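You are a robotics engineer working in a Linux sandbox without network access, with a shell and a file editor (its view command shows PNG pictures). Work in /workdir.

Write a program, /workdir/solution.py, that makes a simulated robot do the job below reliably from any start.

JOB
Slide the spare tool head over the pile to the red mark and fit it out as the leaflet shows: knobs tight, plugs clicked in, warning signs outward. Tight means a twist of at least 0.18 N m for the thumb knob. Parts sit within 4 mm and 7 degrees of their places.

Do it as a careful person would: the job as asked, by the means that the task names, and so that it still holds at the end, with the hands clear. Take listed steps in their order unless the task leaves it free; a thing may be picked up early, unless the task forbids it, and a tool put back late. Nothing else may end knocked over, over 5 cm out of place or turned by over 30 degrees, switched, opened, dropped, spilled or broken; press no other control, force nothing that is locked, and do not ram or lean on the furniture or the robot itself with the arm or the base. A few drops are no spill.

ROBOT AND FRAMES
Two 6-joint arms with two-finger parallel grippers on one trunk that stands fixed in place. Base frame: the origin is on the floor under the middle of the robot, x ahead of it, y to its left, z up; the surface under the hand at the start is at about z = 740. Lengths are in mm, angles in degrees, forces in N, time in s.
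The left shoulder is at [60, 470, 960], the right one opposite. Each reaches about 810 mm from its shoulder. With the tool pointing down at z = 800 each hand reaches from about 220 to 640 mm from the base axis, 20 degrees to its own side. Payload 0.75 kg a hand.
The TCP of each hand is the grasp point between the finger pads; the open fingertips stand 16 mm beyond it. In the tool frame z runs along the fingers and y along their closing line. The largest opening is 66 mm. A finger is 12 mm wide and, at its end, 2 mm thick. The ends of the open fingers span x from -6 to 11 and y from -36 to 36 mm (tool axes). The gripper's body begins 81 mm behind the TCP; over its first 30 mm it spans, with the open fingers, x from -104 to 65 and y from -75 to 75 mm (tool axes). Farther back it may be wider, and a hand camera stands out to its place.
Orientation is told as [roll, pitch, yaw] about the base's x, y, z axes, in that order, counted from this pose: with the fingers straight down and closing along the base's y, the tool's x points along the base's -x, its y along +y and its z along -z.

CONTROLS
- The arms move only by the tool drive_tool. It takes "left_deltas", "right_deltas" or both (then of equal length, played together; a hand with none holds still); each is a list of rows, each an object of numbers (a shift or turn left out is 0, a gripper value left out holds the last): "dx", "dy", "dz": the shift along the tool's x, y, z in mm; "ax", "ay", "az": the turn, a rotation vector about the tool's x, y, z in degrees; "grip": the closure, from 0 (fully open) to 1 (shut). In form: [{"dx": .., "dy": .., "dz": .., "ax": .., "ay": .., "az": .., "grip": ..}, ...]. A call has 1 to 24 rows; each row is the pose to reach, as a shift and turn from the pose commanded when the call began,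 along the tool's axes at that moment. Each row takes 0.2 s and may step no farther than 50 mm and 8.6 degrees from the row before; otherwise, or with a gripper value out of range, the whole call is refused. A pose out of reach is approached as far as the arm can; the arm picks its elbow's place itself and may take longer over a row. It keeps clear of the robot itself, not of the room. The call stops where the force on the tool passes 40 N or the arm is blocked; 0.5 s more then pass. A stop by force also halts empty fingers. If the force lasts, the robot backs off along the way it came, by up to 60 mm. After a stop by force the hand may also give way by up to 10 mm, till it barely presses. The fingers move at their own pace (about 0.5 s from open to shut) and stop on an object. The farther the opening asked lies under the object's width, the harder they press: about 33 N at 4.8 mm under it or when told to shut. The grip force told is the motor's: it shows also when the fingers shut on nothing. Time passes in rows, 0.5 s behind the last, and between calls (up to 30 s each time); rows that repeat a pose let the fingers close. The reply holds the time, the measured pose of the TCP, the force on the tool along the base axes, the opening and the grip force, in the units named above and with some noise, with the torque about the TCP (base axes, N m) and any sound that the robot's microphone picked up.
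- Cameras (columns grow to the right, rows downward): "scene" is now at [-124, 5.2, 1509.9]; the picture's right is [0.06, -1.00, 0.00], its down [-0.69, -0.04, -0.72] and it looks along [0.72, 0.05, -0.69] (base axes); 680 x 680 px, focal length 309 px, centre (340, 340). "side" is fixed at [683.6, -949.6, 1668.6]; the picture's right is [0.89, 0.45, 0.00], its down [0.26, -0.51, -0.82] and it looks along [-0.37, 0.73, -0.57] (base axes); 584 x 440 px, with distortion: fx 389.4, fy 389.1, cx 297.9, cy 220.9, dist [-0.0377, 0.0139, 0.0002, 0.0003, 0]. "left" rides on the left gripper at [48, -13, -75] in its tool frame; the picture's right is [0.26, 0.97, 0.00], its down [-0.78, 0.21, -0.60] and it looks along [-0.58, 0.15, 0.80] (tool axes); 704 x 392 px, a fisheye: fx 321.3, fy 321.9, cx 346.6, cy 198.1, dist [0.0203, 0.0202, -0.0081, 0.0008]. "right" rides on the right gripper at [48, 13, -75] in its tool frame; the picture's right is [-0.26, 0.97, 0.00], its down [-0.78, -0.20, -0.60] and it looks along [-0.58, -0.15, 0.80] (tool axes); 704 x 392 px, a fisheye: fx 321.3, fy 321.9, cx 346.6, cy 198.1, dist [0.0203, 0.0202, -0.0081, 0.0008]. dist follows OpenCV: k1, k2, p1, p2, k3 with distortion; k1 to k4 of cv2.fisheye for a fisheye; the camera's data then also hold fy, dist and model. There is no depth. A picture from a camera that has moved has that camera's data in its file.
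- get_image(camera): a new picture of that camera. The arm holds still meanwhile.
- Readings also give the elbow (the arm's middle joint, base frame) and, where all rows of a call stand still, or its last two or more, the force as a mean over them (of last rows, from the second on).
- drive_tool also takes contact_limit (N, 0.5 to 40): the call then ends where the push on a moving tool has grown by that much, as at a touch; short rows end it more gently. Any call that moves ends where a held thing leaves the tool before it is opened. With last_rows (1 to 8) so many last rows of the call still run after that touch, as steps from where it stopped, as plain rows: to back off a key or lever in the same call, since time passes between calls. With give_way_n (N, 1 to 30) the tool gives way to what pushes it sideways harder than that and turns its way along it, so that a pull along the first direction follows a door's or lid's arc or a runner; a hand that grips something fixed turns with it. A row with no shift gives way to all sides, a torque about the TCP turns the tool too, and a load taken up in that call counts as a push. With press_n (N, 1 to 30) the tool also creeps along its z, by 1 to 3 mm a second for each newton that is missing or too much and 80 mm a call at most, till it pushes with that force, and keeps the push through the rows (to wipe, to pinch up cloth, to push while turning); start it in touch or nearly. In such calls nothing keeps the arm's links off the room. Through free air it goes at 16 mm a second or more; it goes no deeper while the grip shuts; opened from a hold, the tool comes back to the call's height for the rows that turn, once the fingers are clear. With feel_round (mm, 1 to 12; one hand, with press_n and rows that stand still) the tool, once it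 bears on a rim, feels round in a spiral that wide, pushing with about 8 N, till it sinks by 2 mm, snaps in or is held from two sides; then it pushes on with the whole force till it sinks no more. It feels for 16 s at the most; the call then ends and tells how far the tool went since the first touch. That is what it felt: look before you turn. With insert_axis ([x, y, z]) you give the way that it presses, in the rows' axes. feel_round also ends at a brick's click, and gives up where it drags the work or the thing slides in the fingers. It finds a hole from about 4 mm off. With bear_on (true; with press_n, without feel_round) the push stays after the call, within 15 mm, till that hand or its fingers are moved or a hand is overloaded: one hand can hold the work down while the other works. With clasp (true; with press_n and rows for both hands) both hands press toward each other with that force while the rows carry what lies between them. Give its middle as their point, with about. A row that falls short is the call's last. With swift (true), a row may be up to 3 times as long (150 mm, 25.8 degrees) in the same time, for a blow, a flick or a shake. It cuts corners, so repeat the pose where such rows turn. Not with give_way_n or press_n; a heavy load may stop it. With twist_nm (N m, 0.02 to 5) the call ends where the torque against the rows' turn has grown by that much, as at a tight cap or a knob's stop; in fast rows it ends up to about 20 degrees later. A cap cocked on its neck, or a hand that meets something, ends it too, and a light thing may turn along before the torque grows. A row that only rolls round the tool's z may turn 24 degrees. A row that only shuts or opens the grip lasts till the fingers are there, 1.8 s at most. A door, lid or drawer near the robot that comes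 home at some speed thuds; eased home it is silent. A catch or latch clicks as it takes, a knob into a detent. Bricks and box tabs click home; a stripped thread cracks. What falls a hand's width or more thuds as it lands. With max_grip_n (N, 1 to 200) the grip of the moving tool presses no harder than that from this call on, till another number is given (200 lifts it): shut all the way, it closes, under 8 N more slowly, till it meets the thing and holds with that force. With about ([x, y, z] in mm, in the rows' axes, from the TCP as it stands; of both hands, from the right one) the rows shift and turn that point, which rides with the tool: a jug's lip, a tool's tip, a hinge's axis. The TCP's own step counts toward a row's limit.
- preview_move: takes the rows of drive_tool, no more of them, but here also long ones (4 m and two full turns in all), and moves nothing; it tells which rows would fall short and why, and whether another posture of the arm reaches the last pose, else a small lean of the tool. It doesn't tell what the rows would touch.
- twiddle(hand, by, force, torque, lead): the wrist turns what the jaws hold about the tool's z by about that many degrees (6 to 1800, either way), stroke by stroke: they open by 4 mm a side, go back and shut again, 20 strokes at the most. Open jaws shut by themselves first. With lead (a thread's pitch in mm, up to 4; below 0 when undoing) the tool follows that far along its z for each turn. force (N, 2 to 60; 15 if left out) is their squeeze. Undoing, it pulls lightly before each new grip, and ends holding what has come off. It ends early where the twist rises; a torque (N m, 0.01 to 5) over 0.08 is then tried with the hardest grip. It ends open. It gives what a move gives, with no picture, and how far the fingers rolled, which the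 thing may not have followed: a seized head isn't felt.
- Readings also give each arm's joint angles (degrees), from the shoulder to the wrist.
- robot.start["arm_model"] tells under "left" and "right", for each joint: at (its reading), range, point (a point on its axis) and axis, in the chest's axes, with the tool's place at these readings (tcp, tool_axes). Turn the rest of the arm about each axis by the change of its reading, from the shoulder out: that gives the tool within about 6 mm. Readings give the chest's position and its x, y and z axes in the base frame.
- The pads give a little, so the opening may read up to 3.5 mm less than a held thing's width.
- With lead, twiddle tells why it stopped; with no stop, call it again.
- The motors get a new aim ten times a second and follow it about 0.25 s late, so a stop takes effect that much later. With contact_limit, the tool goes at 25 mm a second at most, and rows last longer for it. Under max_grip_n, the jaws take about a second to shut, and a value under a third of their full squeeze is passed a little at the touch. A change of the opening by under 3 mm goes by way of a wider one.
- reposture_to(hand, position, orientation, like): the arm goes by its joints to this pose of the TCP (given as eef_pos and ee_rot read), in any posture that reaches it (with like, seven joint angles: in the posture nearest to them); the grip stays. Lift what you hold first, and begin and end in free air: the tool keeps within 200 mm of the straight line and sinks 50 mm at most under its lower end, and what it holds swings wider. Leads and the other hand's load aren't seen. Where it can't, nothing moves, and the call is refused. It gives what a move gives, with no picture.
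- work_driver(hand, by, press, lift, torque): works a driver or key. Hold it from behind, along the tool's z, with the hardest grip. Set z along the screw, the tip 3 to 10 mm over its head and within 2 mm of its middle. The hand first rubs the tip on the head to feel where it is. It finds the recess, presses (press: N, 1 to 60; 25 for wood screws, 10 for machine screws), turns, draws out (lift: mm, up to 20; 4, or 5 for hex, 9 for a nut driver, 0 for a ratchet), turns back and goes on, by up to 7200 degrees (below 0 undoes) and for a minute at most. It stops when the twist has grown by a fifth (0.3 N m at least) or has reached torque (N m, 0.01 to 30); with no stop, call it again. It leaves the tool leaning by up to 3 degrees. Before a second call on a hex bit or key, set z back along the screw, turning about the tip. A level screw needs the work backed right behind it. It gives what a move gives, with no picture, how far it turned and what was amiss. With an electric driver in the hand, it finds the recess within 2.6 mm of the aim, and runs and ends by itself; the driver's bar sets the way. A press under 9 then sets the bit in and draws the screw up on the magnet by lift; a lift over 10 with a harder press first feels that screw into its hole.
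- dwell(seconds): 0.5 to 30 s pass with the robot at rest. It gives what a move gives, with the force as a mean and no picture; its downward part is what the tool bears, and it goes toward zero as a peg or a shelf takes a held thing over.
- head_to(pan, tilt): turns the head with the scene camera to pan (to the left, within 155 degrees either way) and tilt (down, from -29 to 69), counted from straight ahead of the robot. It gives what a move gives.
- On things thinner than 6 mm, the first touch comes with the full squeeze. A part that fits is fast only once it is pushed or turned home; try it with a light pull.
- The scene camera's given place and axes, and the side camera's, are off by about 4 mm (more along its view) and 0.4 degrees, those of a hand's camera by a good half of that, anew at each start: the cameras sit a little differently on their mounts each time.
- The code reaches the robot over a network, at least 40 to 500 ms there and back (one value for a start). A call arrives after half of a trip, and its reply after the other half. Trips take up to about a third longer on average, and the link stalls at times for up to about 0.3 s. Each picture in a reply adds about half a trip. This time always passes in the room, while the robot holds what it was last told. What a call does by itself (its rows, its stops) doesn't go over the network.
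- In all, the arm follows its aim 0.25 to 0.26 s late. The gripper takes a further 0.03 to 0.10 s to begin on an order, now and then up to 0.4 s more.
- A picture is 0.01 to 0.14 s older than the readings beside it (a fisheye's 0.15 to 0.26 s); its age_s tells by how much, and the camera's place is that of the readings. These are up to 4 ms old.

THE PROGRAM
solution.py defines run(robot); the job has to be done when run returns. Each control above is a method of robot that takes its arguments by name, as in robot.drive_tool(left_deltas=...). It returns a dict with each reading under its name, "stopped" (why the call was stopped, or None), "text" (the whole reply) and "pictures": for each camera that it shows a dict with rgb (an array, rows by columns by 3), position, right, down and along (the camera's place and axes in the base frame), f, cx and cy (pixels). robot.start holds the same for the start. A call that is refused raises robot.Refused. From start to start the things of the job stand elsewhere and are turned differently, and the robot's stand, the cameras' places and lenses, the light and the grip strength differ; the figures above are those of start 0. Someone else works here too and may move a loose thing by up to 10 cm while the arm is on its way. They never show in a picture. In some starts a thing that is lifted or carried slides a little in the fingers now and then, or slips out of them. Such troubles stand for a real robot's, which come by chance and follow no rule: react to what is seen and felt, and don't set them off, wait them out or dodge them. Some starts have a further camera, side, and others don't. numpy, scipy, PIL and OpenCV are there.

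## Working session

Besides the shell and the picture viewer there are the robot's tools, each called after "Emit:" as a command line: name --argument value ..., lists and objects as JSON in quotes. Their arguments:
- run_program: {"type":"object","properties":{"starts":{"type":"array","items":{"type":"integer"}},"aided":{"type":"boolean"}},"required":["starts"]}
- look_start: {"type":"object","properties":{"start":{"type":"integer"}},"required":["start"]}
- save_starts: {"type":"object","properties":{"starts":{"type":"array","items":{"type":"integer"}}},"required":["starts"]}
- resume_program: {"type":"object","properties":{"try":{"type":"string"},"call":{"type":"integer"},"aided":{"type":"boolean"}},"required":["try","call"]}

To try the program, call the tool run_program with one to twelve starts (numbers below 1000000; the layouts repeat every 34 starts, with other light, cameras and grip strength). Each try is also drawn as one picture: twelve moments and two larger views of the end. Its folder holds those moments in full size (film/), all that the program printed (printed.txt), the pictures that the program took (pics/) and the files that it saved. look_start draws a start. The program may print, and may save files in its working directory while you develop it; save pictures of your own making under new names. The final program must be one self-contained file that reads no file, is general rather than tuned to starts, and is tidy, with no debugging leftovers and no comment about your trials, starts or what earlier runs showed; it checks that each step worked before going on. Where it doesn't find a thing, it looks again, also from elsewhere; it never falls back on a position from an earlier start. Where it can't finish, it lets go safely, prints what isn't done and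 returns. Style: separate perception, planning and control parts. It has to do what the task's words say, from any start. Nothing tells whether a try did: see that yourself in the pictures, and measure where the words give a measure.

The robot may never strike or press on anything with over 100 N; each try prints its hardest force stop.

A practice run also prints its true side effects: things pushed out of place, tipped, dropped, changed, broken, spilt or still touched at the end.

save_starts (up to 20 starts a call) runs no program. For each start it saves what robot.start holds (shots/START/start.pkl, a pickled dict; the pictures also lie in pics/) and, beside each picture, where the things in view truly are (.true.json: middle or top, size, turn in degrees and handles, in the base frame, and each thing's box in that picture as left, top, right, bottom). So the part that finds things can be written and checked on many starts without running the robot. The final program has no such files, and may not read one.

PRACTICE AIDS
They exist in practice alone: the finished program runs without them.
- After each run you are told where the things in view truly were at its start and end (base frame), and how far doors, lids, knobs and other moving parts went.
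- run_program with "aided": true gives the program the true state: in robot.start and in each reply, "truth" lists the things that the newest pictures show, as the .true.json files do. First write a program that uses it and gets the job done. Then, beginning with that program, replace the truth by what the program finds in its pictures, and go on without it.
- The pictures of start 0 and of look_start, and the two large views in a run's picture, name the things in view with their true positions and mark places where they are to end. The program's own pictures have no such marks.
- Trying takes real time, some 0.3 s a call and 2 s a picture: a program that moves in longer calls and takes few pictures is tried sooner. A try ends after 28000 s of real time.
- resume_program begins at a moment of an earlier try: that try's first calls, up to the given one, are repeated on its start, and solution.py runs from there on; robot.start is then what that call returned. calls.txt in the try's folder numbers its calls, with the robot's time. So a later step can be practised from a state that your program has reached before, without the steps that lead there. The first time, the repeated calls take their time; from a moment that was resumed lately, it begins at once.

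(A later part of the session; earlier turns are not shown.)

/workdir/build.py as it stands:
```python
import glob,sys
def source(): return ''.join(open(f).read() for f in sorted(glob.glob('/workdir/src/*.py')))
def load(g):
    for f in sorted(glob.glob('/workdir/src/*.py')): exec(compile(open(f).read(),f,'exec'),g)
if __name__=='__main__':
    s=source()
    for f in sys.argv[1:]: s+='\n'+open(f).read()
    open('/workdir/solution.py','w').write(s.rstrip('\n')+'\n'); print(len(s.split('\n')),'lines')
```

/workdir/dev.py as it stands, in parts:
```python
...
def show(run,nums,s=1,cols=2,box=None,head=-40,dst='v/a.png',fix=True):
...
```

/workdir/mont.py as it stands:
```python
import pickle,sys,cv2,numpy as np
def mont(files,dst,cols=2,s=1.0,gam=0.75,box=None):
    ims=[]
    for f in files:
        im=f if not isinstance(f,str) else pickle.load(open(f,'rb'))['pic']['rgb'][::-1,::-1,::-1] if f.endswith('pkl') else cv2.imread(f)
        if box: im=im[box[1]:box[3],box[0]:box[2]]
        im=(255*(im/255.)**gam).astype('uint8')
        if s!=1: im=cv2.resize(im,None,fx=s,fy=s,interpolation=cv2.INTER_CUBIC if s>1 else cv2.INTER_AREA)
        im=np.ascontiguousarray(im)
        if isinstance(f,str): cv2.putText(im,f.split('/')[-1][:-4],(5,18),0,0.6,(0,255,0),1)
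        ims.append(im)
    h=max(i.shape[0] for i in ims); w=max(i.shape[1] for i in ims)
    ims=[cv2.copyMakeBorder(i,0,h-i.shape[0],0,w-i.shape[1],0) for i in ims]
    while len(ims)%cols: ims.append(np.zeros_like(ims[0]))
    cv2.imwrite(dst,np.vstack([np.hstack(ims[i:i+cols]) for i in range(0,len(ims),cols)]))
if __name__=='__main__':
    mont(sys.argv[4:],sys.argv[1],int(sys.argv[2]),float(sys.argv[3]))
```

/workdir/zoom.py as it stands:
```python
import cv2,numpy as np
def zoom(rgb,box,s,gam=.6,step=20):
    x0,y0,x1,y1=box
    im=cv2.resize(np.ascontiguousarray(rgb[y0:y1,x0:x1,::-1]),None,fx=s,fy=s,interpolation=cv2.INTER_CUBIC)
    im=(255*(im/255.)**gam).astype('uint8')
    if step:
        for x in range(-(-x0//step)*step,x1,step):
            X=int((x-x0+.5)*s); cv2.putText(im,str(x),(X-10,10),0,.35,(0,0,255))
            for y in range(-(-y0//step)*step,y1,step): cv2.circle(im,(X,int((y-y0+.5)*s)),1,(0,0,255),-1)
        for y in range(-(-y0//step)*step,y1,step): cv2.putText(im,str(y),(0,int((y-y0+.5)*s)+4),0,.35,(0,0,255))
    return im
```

```bash
cd /workdir; sed -n 735,850p runs/049_start45/log.txt | cut -c1-220; python -c "
import dev
dev.show('049_start45',[520,522,523,524,525,526,527,528,530,532,534,535],cols=3,head=-40)"
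```

```text
   grip right 47.0 31.1 [2.6, 2.1, 1.5]
   [492] held [-0.2 0.2 0.2 0.1 0.0 1.6] 0.83 176 cam 0.52 w 47.0
   [493] held [-0.1 -0.0 0.3 -0.0 -0.2 -0.1] 0.86 176 cam 0.71 w 47.0
== searched 3 496 4106.7 rg[5 -310 0] rg[5 -400 0] sg[-159 -174 2]L bn[101 428 9]L missing []
== bn 1 left 1 g 33 39/104 60/10 cost 14.1 t 4106.7
   [497] pre [0.1 0.3 -0.6 2.7 0.2 1.5] 0.65 104 cam None
   [498] pre [-0.2 0.2 -0.9 0.7 0.0 0.1] 0.58 99 cam None
   squeeze 5 15.2
   grip left 14.4 30.2 [12.2, 4.6, 0.0]
   [499] held [0.5 -0.1 -0.6 0.2 -2.8 -0.1] 0.79 81 cam None w 14.4
   [500] held [1.0 0.2 -0.6 -0.3 -3.9 0.4] 0.1 87 cam None w 14.4
   [501] held [2.0 0.2 -2.4 1.1 -1.9 -1.9] 0.24 85 cam None w 14.4
   [502] held [0.3 -0.0 -0.3 0.0 -0.7 0.1] 0.75 83 cam 0.66 w 14.4
   settle [0.0 0.0 26.7] [1.0 0.1 1.3]
   settle [0.0 0.0 26.7] [-0.2 -0.2 -0.1]
   tip to [0.0 0.0 18.7] [0.0 -0.4 21.0] [5.7, -11.8, 6.3]
   [503] held [0.1 0.1 -0.4 0.1 1.4 -0.4] 0.73 68 cam 0.64 w 14.4
   tip to [0.0 0.0 27.7] [-0.6 -0.3 25.5] [-3.9, 6.8, -5.2]
   tip to [0.0 0.0 34.7] [-1.0 0.1 31.8] [-1.6, 1.7, -7.2]
   [504] held [-0.1 -0.1 0.2 -0.1 -1.3 0.2] 0.78 82 cam 0.63 w 14.4
   [505] held [-0.1 -0.1 0.2 -0.0 0.2 0.2] 0.74 83 cam 0.64 w 14.4
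   settle [0.0 0.0 26.7] [-0.1 -0.7 0.2]
   settle [0.0 0.0 26.7] [-0.5 1.0 -1.9]
   tip to [0.0 0.0 18.7] [0.6 -1.8 22.8] [-13.1, 18.0, 3.4]
   [506] held [0.1 0.0 -0.3 0.0 1.0 -0.1] 0.71 75 cam 0.63 w 14.4
   tip to [0.0 0.0 27.7] [0.1 -0.3 25.5] [-3.0, 3.7, -6.3]
   tip to [1.0 0.0 34.7] [0.3 0.7 32.9] [-1.1, 1.7, -7.1]
   [507] held [-0.0 0.0 0.2 -0.1 -0.9 0.1] 0.73 83 cam 0.6 w 14.4
   [508] held [-0.0 0.1 0.1 0.3 0.0 -0.5] 0.68 82 cam 0.65 w 14.4
   settle [1.0 0.0 26.7] [-0.0 0.4 -0.7]
   settle [1.0 0.0 26.7] [0.0 0.1 -0.3]
   tip to [1.0 0.0 18.7] [-0.4 -0.4 17.5] [0.3, -4.0, 4.6]
   [509] held [-0.0 -0.1 -0.3 -0.1 1.1 0.4] 0.7 65 cam 0.65 w 14.4
   tip to [-1.2 -0.3 2.5] [1.0 -0.7 9.1] [-14.6, 18.1, 8.2]
   tip to [-1.2 -0.3 0.0] [1.1 -0.6 8.7] [-0.3, -2.5, 11.1]
   press -6.0 [8.9, -10.2, 9.2] [-64.9 -19.0 127.9]
   ! left 4177.6 ['heard: snap']
   press -12.0 [12.1, -12.7, 15.4] [-65.9 -18.3 123.9]
   TRUTH blower nozzle [-70. -18.  97.] 1
   [510] seated bn [0.2 0.1 0.7 -0.1 -1.3 -0.0] z 77.0 0.64 67 cam 0.59
== sg 0 left 1 g 109 50/-9 50/-90 cost 19.6 t 4181.8
== sg 0 right 1 g 196 0/45 40/-51 cost 19.6 t 4181.8
   [511] pre [-0.9 0.0 0.0 -0.5 0.4 0.1] 0.98 124 cam (0.65, 129)
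   [512] pre [-0.5 0.0 -0.4 0.6 0.0 0.1] 0.98 127 cam (0.67, 82)
   press -9.0 [-4.5, -4.6, 14.2] [-164.3 -144.0 14.2]
   press -9.0 [3.1, 3.4, 15.4] [-164.3 -144.1 14.2]
   squeeze 5 62.2
   grip right 47.0 32.9 [6.5, 8.9, 16.6]
>>> Trying again: the sucker guard is stuck.
   TRUTH sucker guard [-190. -159.   -0.] 90
== searched 3 515 4229.8 rg[5 -310 0] rg[5 -400 0] sg[-161 -176 2]L missing []
== sg 0 left 1 g 137 50/-9 50/-90 cost 20.4 t 4229.8
== sg 0 right 1 g 193 0/45 40/-51 cost 20.4 t 4229.8
   [516] pre [-0.3 1.1 0.1 -0.2 0.6 0.8] 0.97 156 cam (0.63, 130)
   [517] pre [-0.3 0.2 -0.4 0.7 0.3 0.0] 0.95 161 cam (0.67, 84)
   press -9.0 [1.6, 0.5, 16.2] [-177.5 -156.4 14.3]
   squeeze 5 62.2
   grip right 47.0 33.2 [-6.8, -5.9, 14.4]
   [518] held [0.0 0.0 -0.4 -1.3 -0.7 0.1] 0.87 179 cam 0.74 w 47.0
   [519] held [-0.0 0.1 -0.2 0.6 0.3 0.1] 0.84 178 cam 0.58 w 47.0
   [520] offered [0.1 -1.9 -1.6 1.4 0.9 0.3] 0.79 152
   [521] offered [-0.1 1.2 1.1 -0.4 0.6 -0.0] 0.52 124
   [522] offered [0.2 -0.0 0.1 -0.3 -0.3 0.1] 0.43 126
   squeeze 5 4.1
   grip left 3.0 32.6 [11.2, -9.6, 1.9]
   [523] held [-0.5 -0.2 -0.1 -0.3 -1.0 0.1] 0.65 132 cam 0.82 w 3.0
   [524] held [-0.8 -0.0 0.8 -0.8 1.8 -0.3] 0.64 132 cam 0.62 w 3.0
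   [525] held [-0.1 0.1 0.3 0.1 0.4 -0.2] 0.65 134 cam 0.69 w 3.0
   settle [0.0 0.0 16.9] [0.6 0.5 -0.9]
   settle [0.0 0.0 16.9] [0.2 0.0 -0.0]
   tip to [0.0 0.0 8.9] [0.7 -0.6 10.1] [4.9, -3.6, 4.6]
   [526] held [-0.9 0.3 0.2 0.7 -3.5 0.2] 0.62 99 cam 0.69 w 3.0
   tip to [0.0 0.0 17.9] [0.8 -0.0 18.9] [-17.2, 7.3, -2.6]
   tip to [0.0 0.0 24.9] [0.1 0.1 23.5] [-8.6, 4.6, -4.7]
   [527] held [-0.3 0.2 2.5 -0.5 6.9 -0.8] 0.61 137 cam 0.68 w 3.0
   [528] held [0.2 0.1 -0.4 -0.5 -0.5 -0.4] 0.66 136 cam 0.64 w 3.0
   [529] held [-0.5 0.0 1.0 -0.0 1.3 -0.0] 0.66 133 cam 0.64 w 3.0
   [530] held [-0.5 0.0 1.0 0.5 1.4 0.2] 0.63 131 cam 0.62 w 3.0
   [531] held [-0.9 0.3 1.9 0.2 2.6 -0.3] 0.68 132 cam 0.65 w 3.0
   [532] held [0.0 -0.0 -0.0 -0.1 0.1 0.1] 0.66 132 cam 0.64 w 3.0
>>> Trying again: the sucker guard has slid too far in the fingers.
   [533] held [-0.2 0.0 0.4 0.0 0.7 -0.0] 0.68 131 cam 0.71 w 3.0
== sg 0 right 1 g 181 33/113 0/45 cost 11.2 t 4313.6
== sg 0 left 1 g 137 held 59/-24 cost 11.2 t 4313.6
   [534] held [0.1 0.4 0.3 0.3 -0.7 -0.4] 0.68 129 cam 0.6 w 3.0
   [535] offered [0.2 6.6 7.3 -2.4 -3.7 2.6] 0.21 168
>>> Trying again: the right hand does not make out the sucker guard held out to it.
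   [536] held [-0.6 0.1 1.1 0.0 0.7 -0.1] 0.6 127 cam 0.64 w 3.0
== sg 0 right 1 g 181 33/113 0/45 cost 11.2 t 4346.4
== sg 0 left 1 g 137 held 59/-24 cost 11.2 t 4346.4
   [537] held [0.1 -0.1 -0.3 -0.1 0.4 -0.0] 0.7 124 cam 0.61 w 3.0
   [538] offered [0.7 6.6 6.7 -0.8 -1.2 0.4] 0.12 168
>>> Trying again: the right hand does not make out the sucker guard held out to it.
   [539] held [-0.3 0.2 0.5 0.1 -0.3 -0.1] 0.66 122 cam 0.64 w 3.0
== sg 0 right 1 g 181 33/113 0/45 cost 11.2 t 4377.2
== sg 0 left 1 g 137 held 59/-24 cost 11.2 t 4377.2
   [540] held [0.5 -0.2 -0.9 -0.2 0.6 0.0] 0.72 122 cam 0.6 w 3.0
   [541] offered [1.0 6.7 6.3 -1.4 -1.8 1.6] 0.13 168
>>> Trying again: the right hand does not make out the sucker guard held out to it.
   [542] held [-0.1 0.1 0.3 0.0 -0.1 -0.0] 0.71 125 cam 0.6 w 3.0
== sg 0 right 1 g 181 33/113 0/45 cost 11.2 t 4408.6
== sg 0 left 1 g 137 held 59/-24 cost 11.2 t 4408.6
   [543] held [0.1 -0.1 -0.3 -0.0 0.0 0.0] 0.68 125 cam 0.63 w 3.0
   [544] offered [0.2 6.3 6.6 -1.0 -1.2 1.4] 0.14 169
>>> Trying again: the right hand does not make out the sucker guard held out to it.
   [545] held [-0.0 0.0 -0.0 0.0 -0.1 0.1] 0.7 123 cam 0.6 w 3.0
== sg 0 right 1 g 181 33/113 0/45 cost 11.2 t 4439.2
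== sg 0 left 1 g 137 held 59/-24 cost 11.2 t 4439.2
   [546] held [-0.1 0.0 0.3 -0.0 0.2 -0.1] 0.68 124 cam 0.62 w 3.0
   [547] offered [1.6 6.3 7.0 -0.9 -1.6 1.2] 0.14 167
>>> Trying again: the right hand does not make out the sucker guard held out to it.
   [548] held [0.1 -0.1 -0.3 0.0 -0.8 0.3] 0.64 125 cam 0.63 w 3.0
== sg 0 right 1 g 181 33/113 0/45 cost 11.2 t 4470.2
== sg 0 left 1 g 137 held 59/-24 cost 11.2 t 4470.2
   [549] held [0.3 -0.0 -0.4 -0.0 0.1 -0.0] 0.66 126 cam 0.64 w 3.0
   [550] offered [0.4 7.4 6.2 -3.0 -3.8 2.3] 0.21 167
```

View /workdir/v/a.png

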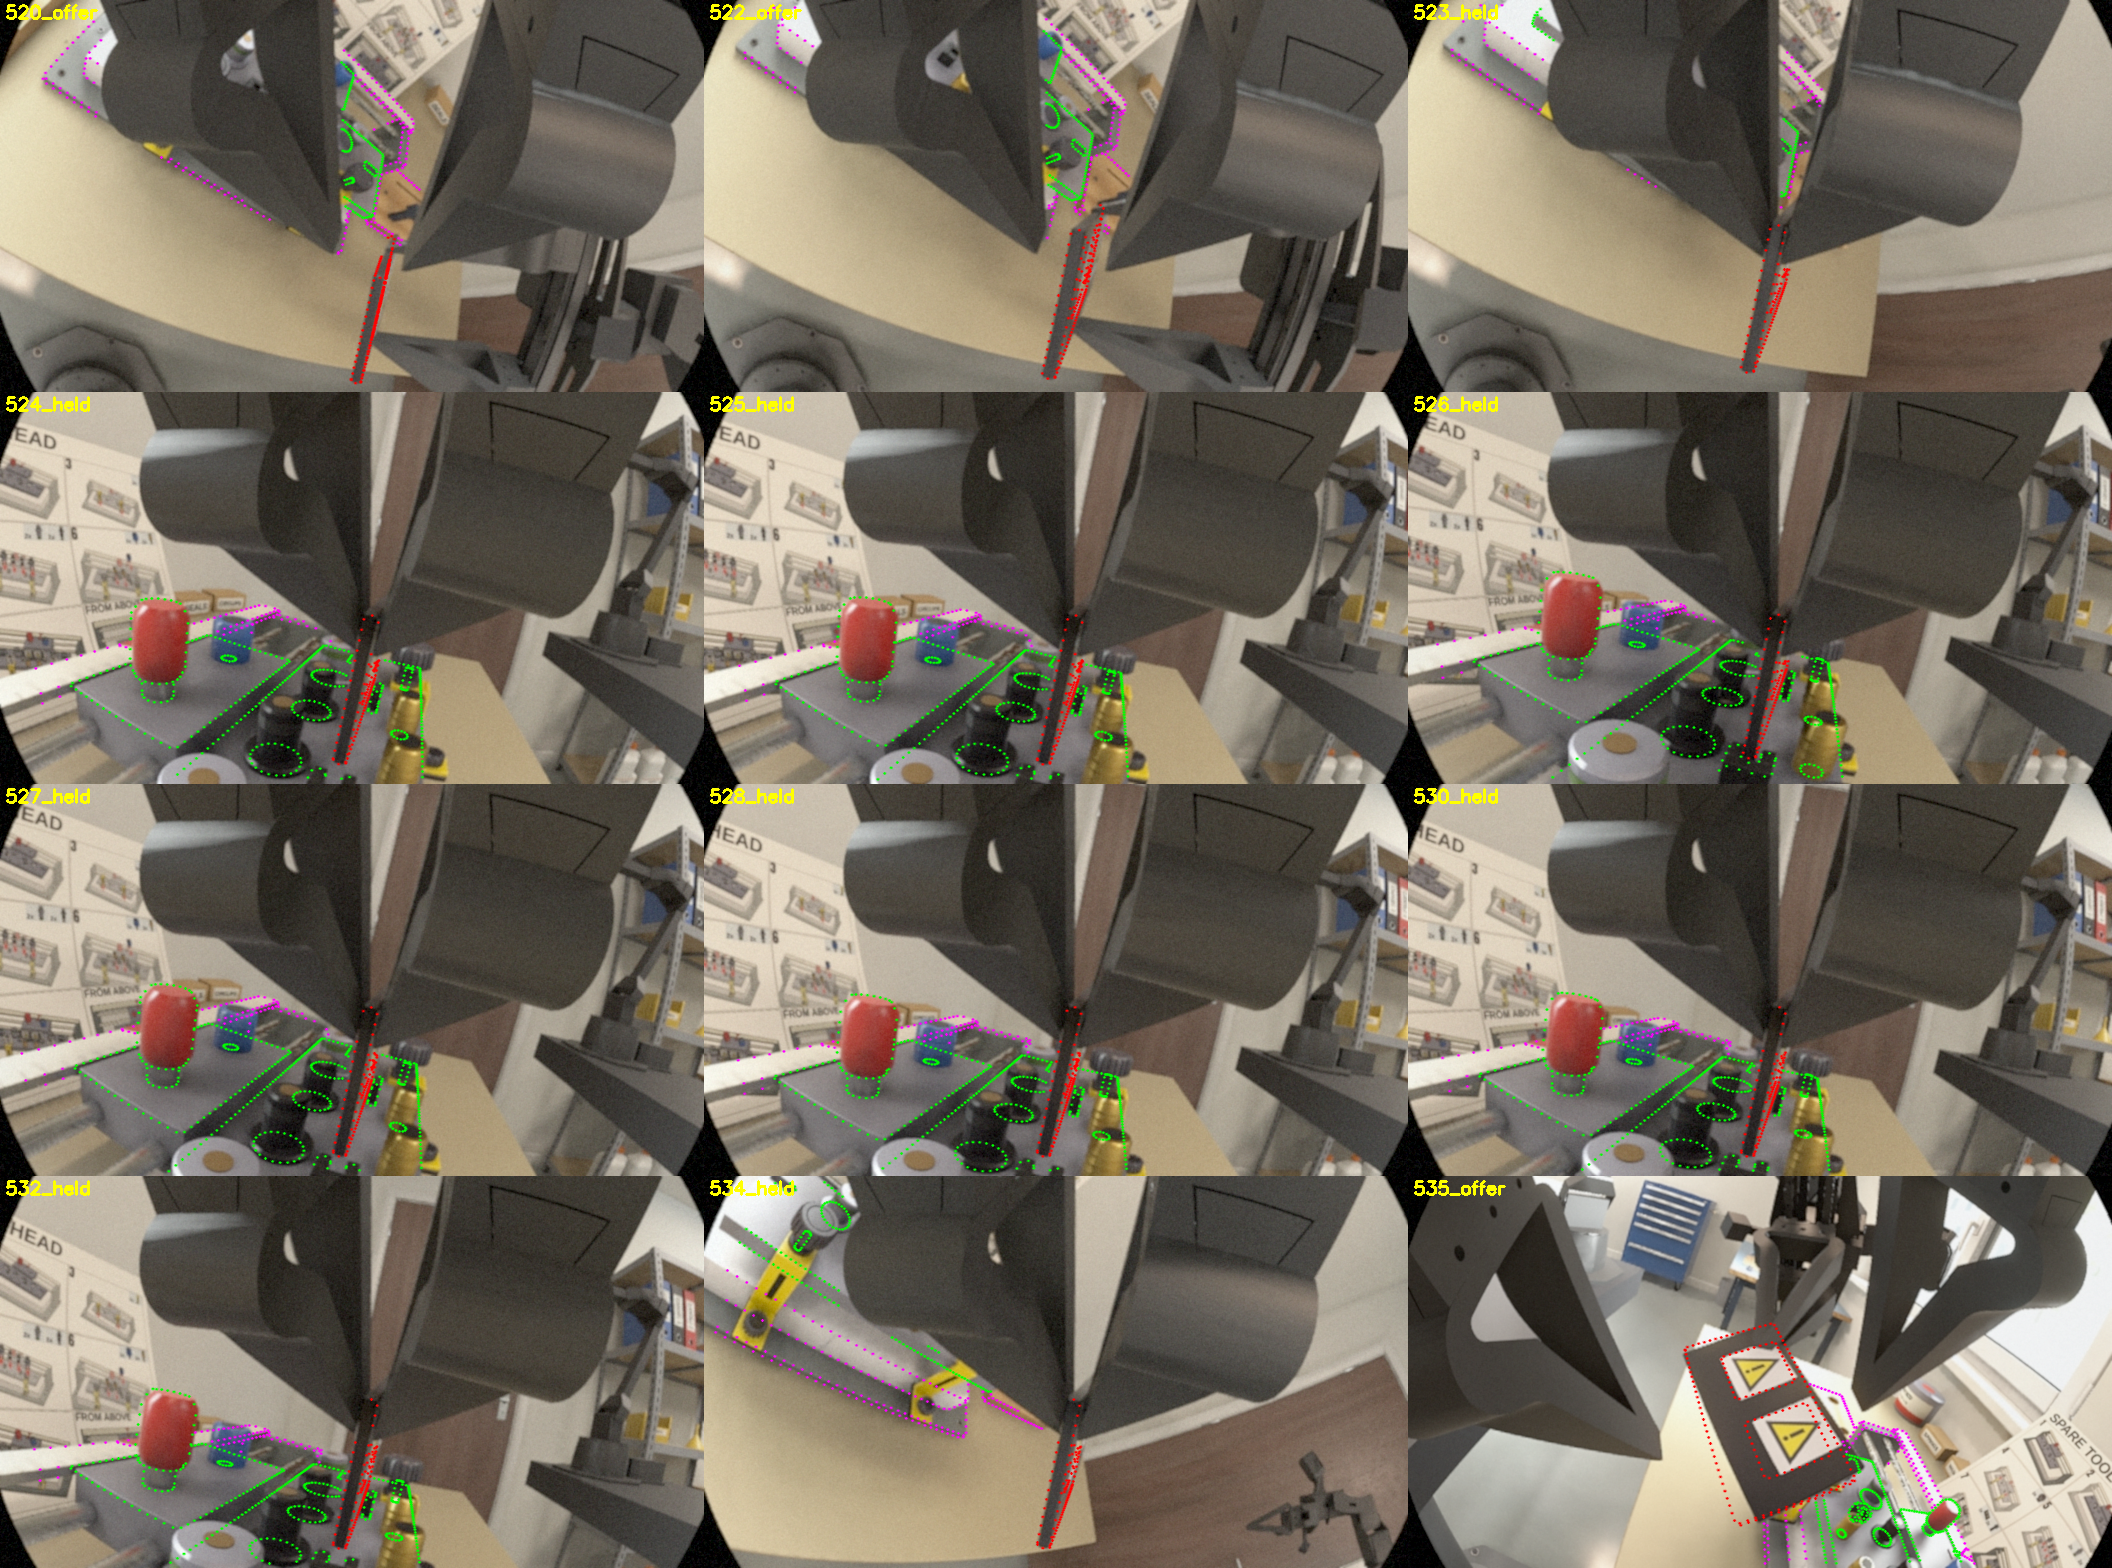

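```bash
cd /workdir; sed -n 350,368p runs/049_start45/log.txt | cut -c1-200;  sed -n 396,413p runs/049_start45/log.txt | cut -c1-200; sed -n 571,587p runs/049_start45/log.txt | cut -c1-200; sed -n 700,712p runs/049_start45/log.txt | cut -c1-200; cat src/22_fixture.py
```

```text
== sweep 0 left 1 t 1403.7
   [157] held [-0.5 0.0 0.3 0.1 0.3 -0.0] 0.88 78 cam None w 3.0
   [158] held [-0.3 0.0 0.5 0.0 -0.0 0.0] 0.88 78 cam None w 3.0
   TRUTH blower nozzle [125. 125.   5.] 76
   [159] sweep [-0.5 -0.4 -0.4 -0.3 0.4 0.2] [139.9 97.3 68.7] low 23.4 [23.8, -16.1, -6.0]
   TRUTH blower nozzle [124. 129.   4.] 90
   [160] sweep [-0.5 -0.6 -2.0 0.1 0.1 -0.0] [139.1 126.4 63.6] low 18.4 [-22.1, 14.4, 4.0]
   [161] sweep [-1.2 0.4 -3.3 -0.2 0.4 -0.0] [138.6 158.7 58.5] low 11.4 [-22.1, 11.5, 1.7]
   [162] sweep [-0.3 -1.1 -0.2 -0.1 0.1 0.2] [141.4 192.6 52.3] low 3.9 [26.5, -10.8, -5.3]
   [163] sweep [-0.1 -0.8 -1.0 -0.2 -0.1 -0.2] [136.5 224.6 49.2] low 2.3 [18.6, -8.5, -8.0]
   [164] sweep [-0.8 0.2 -0.9 -0.3 -0.0 -0.1] [131.2 250.4 47.4] low 2.4 [18.3, -7.4, -9.3]
   [165] sweep [0.5 -0.3 -0.1 -0.2 0.1 -0.0] [132.1 282.3 48.3] low 3.2 [16.8, -6.6, -9.4]
   [166] sweep [0.5 0.7 -1.0 -0.4 0.1 0.0] [132.0 314.6 47.3] low 2.2 [16.0, -4.9, -8.5]
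   [167] sweep [-0.7 -0.7 -0.3 -0.3 0.2 0.2] [135.2 345.9 49.8] low 2.8 [17.2, -5.0, -8.3]
   [168] sweep [0.3 0.2 -0.3 -0.0 -0.3 -0.2] [142.5 378.8 49.8] low 3.0 [-12.9, 1.7, 4.6]
   [169] sweep [-1.3 0.4 -3.1 -0.1 0.3 0.1] [138.7 411.5 48.4] low -0.1 [11.4, -2.3, -3.7]
   [170] sweep [0.3 -0.1 -1.2 -0.1 -0.0 0.1] [141.1 443.0 50.3] low 1.8 [-18.6, -0.1, 3.3]
   [171] sweep [0.6 0.5 0.2 0.0 0.0 0.0] [141.1 427.4 133.1] low 84.7 [-3.2, 0.3, -8.5]
   [172] held [0.1 0.0 0.2 -0.0 0.0 -0.0] 0.92 78 cam None w 3.0
== sweep 0 left 1 t 1694.7
   [193] held [1.0 0.1 -1.4 -0.1 -2.1 -0.2] 0.66 117 cam None w 3.0
   [194] held [0.2 0.0 -0.3 -0.0 0.0 -0.1] 0.64 117 cam None w 3.0
   [195] sweep [0.3 -0.3 -1.5 -0.0 0.1 0.1] [140.1 114.2 65.7] low 19.0 [-20.9, 12.5, 2.5]
   [196] sweep [-0.4 -0.3 -0.2 -0.0 -0.1 -0.1] [143.1 146.3 65.6] low 18.9 [22.4, -12.5, -6.9]
   TRUTH blower nozzle [118. 128.   4.] 90
   [197] sweep [0.5 0.8 0.6 0.1 -0.2 -0.0] [140.0 190.9 48.9] low 3.8 [24.3, -4.4, -6.6]
   [198] sweep [0.2 -0.6 -0.9 -0.2 -0.1 -0.1] [143.4 216.6 48.7] low 2.6 [-19.4, 5.3, 3.6]
   [199] sweep [-0.8 -0.0 -1.2 -0.3 0.1 0.0] [132.1 230.9 47.0] low 2.2 [-11.9, 7.3, 3.4]
   [200] sweep [-0.0 0.1 1.8 -0.3 -0.3 -0.2] [131.9 263.2 50.8] low 6.1 [16.3, -5.2, -7.5]
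   [201] sweep [-0.3 -0.2 0.3 -0.3 -0.1 -0.1] [130.2 295.0 48.5] low 3.7 [15.7, -5.6, -9.1]
   [202] sweep [-0.5 -0.3 0.2 -0.1 0.2 -0.0] [128.7 326.7 48.5] low 3.6 [15.9, -4.5, -9.3]
   [203] sweep [0.5 0.1 -1.9 0.1 0.1 -0.1] [132.3 359.7 48.1] low 1.5 [-16.3, 2.3, 4.3]
   [204] sweep [0.1 -0.3 -1.6 -0.1 -0.1 -0.2] [135.0 392.0 50.1] low 1.9 [-19.4, 1.6, 1.5]
   [205] sweep [-0.3 -0.3 -0.5 -0.0 -0.2 0.0] [134.5 423.7 50.9] low 2.7 [22.3, -1.7, -6.9]
   [206] sweep [0.3 0.0 0.7 0.1 -0.2 -0.0] [135.2 424.6 52.2] low 4.0 [-3.6, 1.5, -1.6]
   [207] sweep [0.0 0.3 0.1 0.2 -0.1 0.0] [134.8 424.7 132.8] low 84.7 [-3.1, 0.4, -7.9]
   [208] held [-0.0 -0.1 0.5 0.0 0.1 0.2] 0.66 115 cam None w 3.0
== sweep 0 left 1 t 2907.8
   [346] held [0.3 -0.2 -2.1 -0.2 -3.2 0.1] 0.59 120 cam None w 3.3
   [347] held [0.4 -0.1 -0.8 0.0 -0.0 -0.1] 0.6 118 cam None w 3.3
   [348] sweep [-0.1 0.3 -0.4 -0.2 0.3 0.0] [131.0 117.3 65.7] low 19.5 [26.1, -16.2, -5.8]
   [349] sweep [0.9 -0.2 1.5 -0.2 -0.2 -0.0] [137.7 148.7 59.1] low 11.4 [-25.7, 12.7, 1.5]
   [350] sweep [0.5 0.5 -0.3 -0.0 0.1 -0.2] [137.9 181.1 54.9] low 7.1 [19.9, -9.0, -6.2]
   [351] sweep [-0.7 -1.1 0.3 -0.2 -0.1 -0.4] [119.4 212.0 48.9] low 3.4 [16.0, -7.3, -9.3]
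   [352] sweep [0.4 0.6 -0.1 -0.3 0.1 -0.1] [125.0 245.1 49.7] low 3.5 [-16.5, 6.0, 3.5]
   [353] sweep [0.7 -0.5 -0.3 0.1 -0.2 -0.1] [132.9 276.8 49.5] low 3.5 [-13.4, 3.2, 3.9]
   [354] sweep [0.1 1.1 0.3 0.1 -0.1 -0.2] [126.9 303.8 49.8] low 3.8 [19.1, -5.8, -7.3]
   [355] sweep [-0.3 0.9 -0.5 -0.1 0.0 0.1] [125.8 335.8 49.0] low 2.9 [17.7, -4.6, -7.6]
   [356] sweep [0.1 1.0 0.3 0.1 0.1 -0.2] [125.4 368.1 49.8] low 3.7 [15.4, -3.8, -8.3]
   [357] sweep [0.5 0.8 -1.2 -0.2 -0.1 -0.2] [128.7 400.2 49.9] low 2.2 [-19.9, 1.0, 2.6]
   [358] sweep [-0.0 0.3 -2.2 -0.1 -0.1 0.1] [127.9 431.8 49.1] low 1.4 [19.7, -1.6, -5.2]
   [359] sweep [-0.3 0.8 -0.8 -0.1 0.3 0.1] [127.3 432.5 50.3] low 2.6 [6.4, 0.3, -2.9]
   [360] sweep [0.6 0.3 0.5 0.0 0.1 -0.2] [128.6 432.0 133.2] low 85.4 [-0.9, 1.5, -8.3]
   [361] held [0.4 0.1 -0.1 0.0 0.2 -0.2] 0.65 118 cam None w 3.3
== sweep 0 left 1 t 3939.7
   [472] held [1.6 0.1 0.3 0.1 -3.6 -0.1] 0.64 110 cam None w 3.3
   [473] held [0.2 -0.0 -0.3 0.1 0.0 -0.1] 0.62 109 cam None w 3.3
   [474] sweep [-0.0 0.9 -2.9 0.2 0.2 -0.2] [131.0 117.8 58.4] low 11.5 [-23.6, 12.9, 1.4]
   TRUTH blower nozzle [110. 149.   4.] 90
   [475] sweep [0.9 -0.7 0.9 -0.1 -0.1 0.1] [139.6 148.1 58.3] low 11.5 [15.3, -10.3, -3.5]
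   TRUTH blower nozzle [106. 179.   3.] 90
   [476] sweep [0.9 -1.8 2.3 -0.2 -0.0 -0.0] [138.3 179.3 54.0] low 5.6 [26.9, -13.3, -5.1]
   TRUTH blower nozzle [102. 211.   3.] 90
   [477] sweep [1.7 -1.7 2.2 -0.2 -0.2 0.1] [134.1 211.2 54.1] low 5.8 [25.2, -10.1, -3.5]
   TRUTH blower nozzle [103. 237.   3.] 90
   [478] sweep [2.1 -3.2 5.5 -0.4 -0.7 -0.2] [132.4 241.4 55.9] low 9.2 [-16.2, 5.3, 4.5]
   TRUTH blower nozzle [102. 273.   3.] 90


# The fixture, about the table point under the head. The frame and the racks are
# given about the head's first place, with x ahead and y to the left.
TRAVEL = 40.0                   # of the head, toward -y, from its first place to the mark
PLATE_TOP, CARRIAGE_TOP, STUD_TOP = 100.0, 111.9, 115.0
HANDLE = vec(46, 30, 138)


def make_head():
    head = Body(4.0)
    head.box((-70, 15.9), (-140, 140), (86, PLATE_TOP))
    head.box((16, 78.8), (-54.9, 54.9), (86, CARRIAGE_TOP), edges=False)
    head.rectangle((16, 78.8), (-54.9, 54.9), CARRIAGE_TOP).circle(46, -30, CARRIAGE_TOP, 4.3)
    head.lines([(70.3, 4, 114.6), (84.8, 0, 114.6), (70.3, -4, 114.6)], True)
    head.lathe([(7, CARRIAGE_TOP, "steel"), (7, 122.2, "steel"), (10.1, 122.2, "red"), (11.9, 126.3, "red"),
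                (11.9, 147.6, "red"), (8.9, 152.2, "red")], *HANDLE[:2])
    for side in (1, -1):
        for x, y, radius in ((-8, 74, 13.4), (-10, 24, 10.4), (-58, 22, 4.3)):
            head.circle(x, side * y, PLATE_TOP, radius)
        head.rectangle((-20.9, -11.1), (side * 112.1, side * 133.9), PLATE_TOP)
        head.lathe([(2.4, PLATE_TOP, "steel"), (2.4, STUD_TOP, "steel")], -58.1, side * 86)
        clip = [(-36 + x, side * y) for x, y in ((-7.4, 38.2), (-2.8, 38.2), (-2.8, 46.3), (2.8, 46.3),
                                                 (2.8, 38.2), (7.4, 38.2), (7.4, 50.9), (-7.4, 50.9))]
        for a, b in ((0, 2), (3, 5), (7, 3), (2, 6)):
            head.box(*zip(clip[a], clip[b]), (PLATE_TOP, 113.9), edges=False)
        for z in (PLATE_TOP, 113.9):
            head.lines([(*corner, z) for corner in clip], True)
        for corner in clip:
            head.lines([(*corner, PLATE_TOP), (*corner, 113.9)])
    return head


def make_frame():
    frame, middle = Body(9.0), -TRAVEL / 2

    def across(half):
        return middle - half, middle + half

    frame.box((-89.5, 95.5), across(204), (0, 9.8))
    frame.box((-64.9, 50.6), across(170), (9.8, 45.6))
    frame.box((78.3, 100.3), across(198.1), (108, 112.6))
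    for side in (1, -1):
        frame.box((18.8, 99.3), (middle + side * 182.7, middle + side * 197.3), (9.8, 107.2))
    for x in (31, 62):
        frame.box((x - 5, x + 5), across(182), (91, 101), edges=False)
    frame.step = 4.0
    return frame.lines([(99.5, 9 - TRAVEL, 112.8), (83.3, -TRAVEL, 112.8), (99.5, -9 - TRAVEL, 112.8)])


def make_racks():
    racks = Body(9.0)
    racks.box((-20, 100), (-440.2, -270.2), (0, 15.5))
    racks.box((-130.2, 89.4), (230.2, 400.4), (0, 27.7))
    return racks


HEAD, FRAME, RACKS = make_head(), make_frame(), make_racks()

# The leaflet leans back on a prop. Till it has been seen, the hands keep out of all its room.
LEAFLET = Body(9.0).hull(vec(*[(x, y, z) for y in (-210, 210) for x, z in ((0, 0), (132, 265), (136, 0))]))
LEAFLET.lines([(0, -210, 0), (0, 210, 0), (132, 210, 265), (132, -210, 265)], True)
LEAFLET_ROOM = Body(10.0).hull(vec(*[(x, y, z) for y in (-370, 190)
                                     for x, z in ((110, 0), (240, 270), (430, 270), (430, 0))]))

LANE_XS, LANE_END, RACKS_END = (95, 185), 225, 462      # the lane behind the frame; ends count from its middle
TABLE_XS, TABLE_YS = (-240, 300), (-570, 555)       # the part of the table that is searched

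# In the base frame: the robot's trunk, and the table's height.
TRUNK = Body(10.0).box((-200, 125), (-650, 650), (840, 925), edges=False)
TRUNK.box((-200, 200), (-160, 160), (0, 880), edges=False)
TABLE_TOP = 740.0
```

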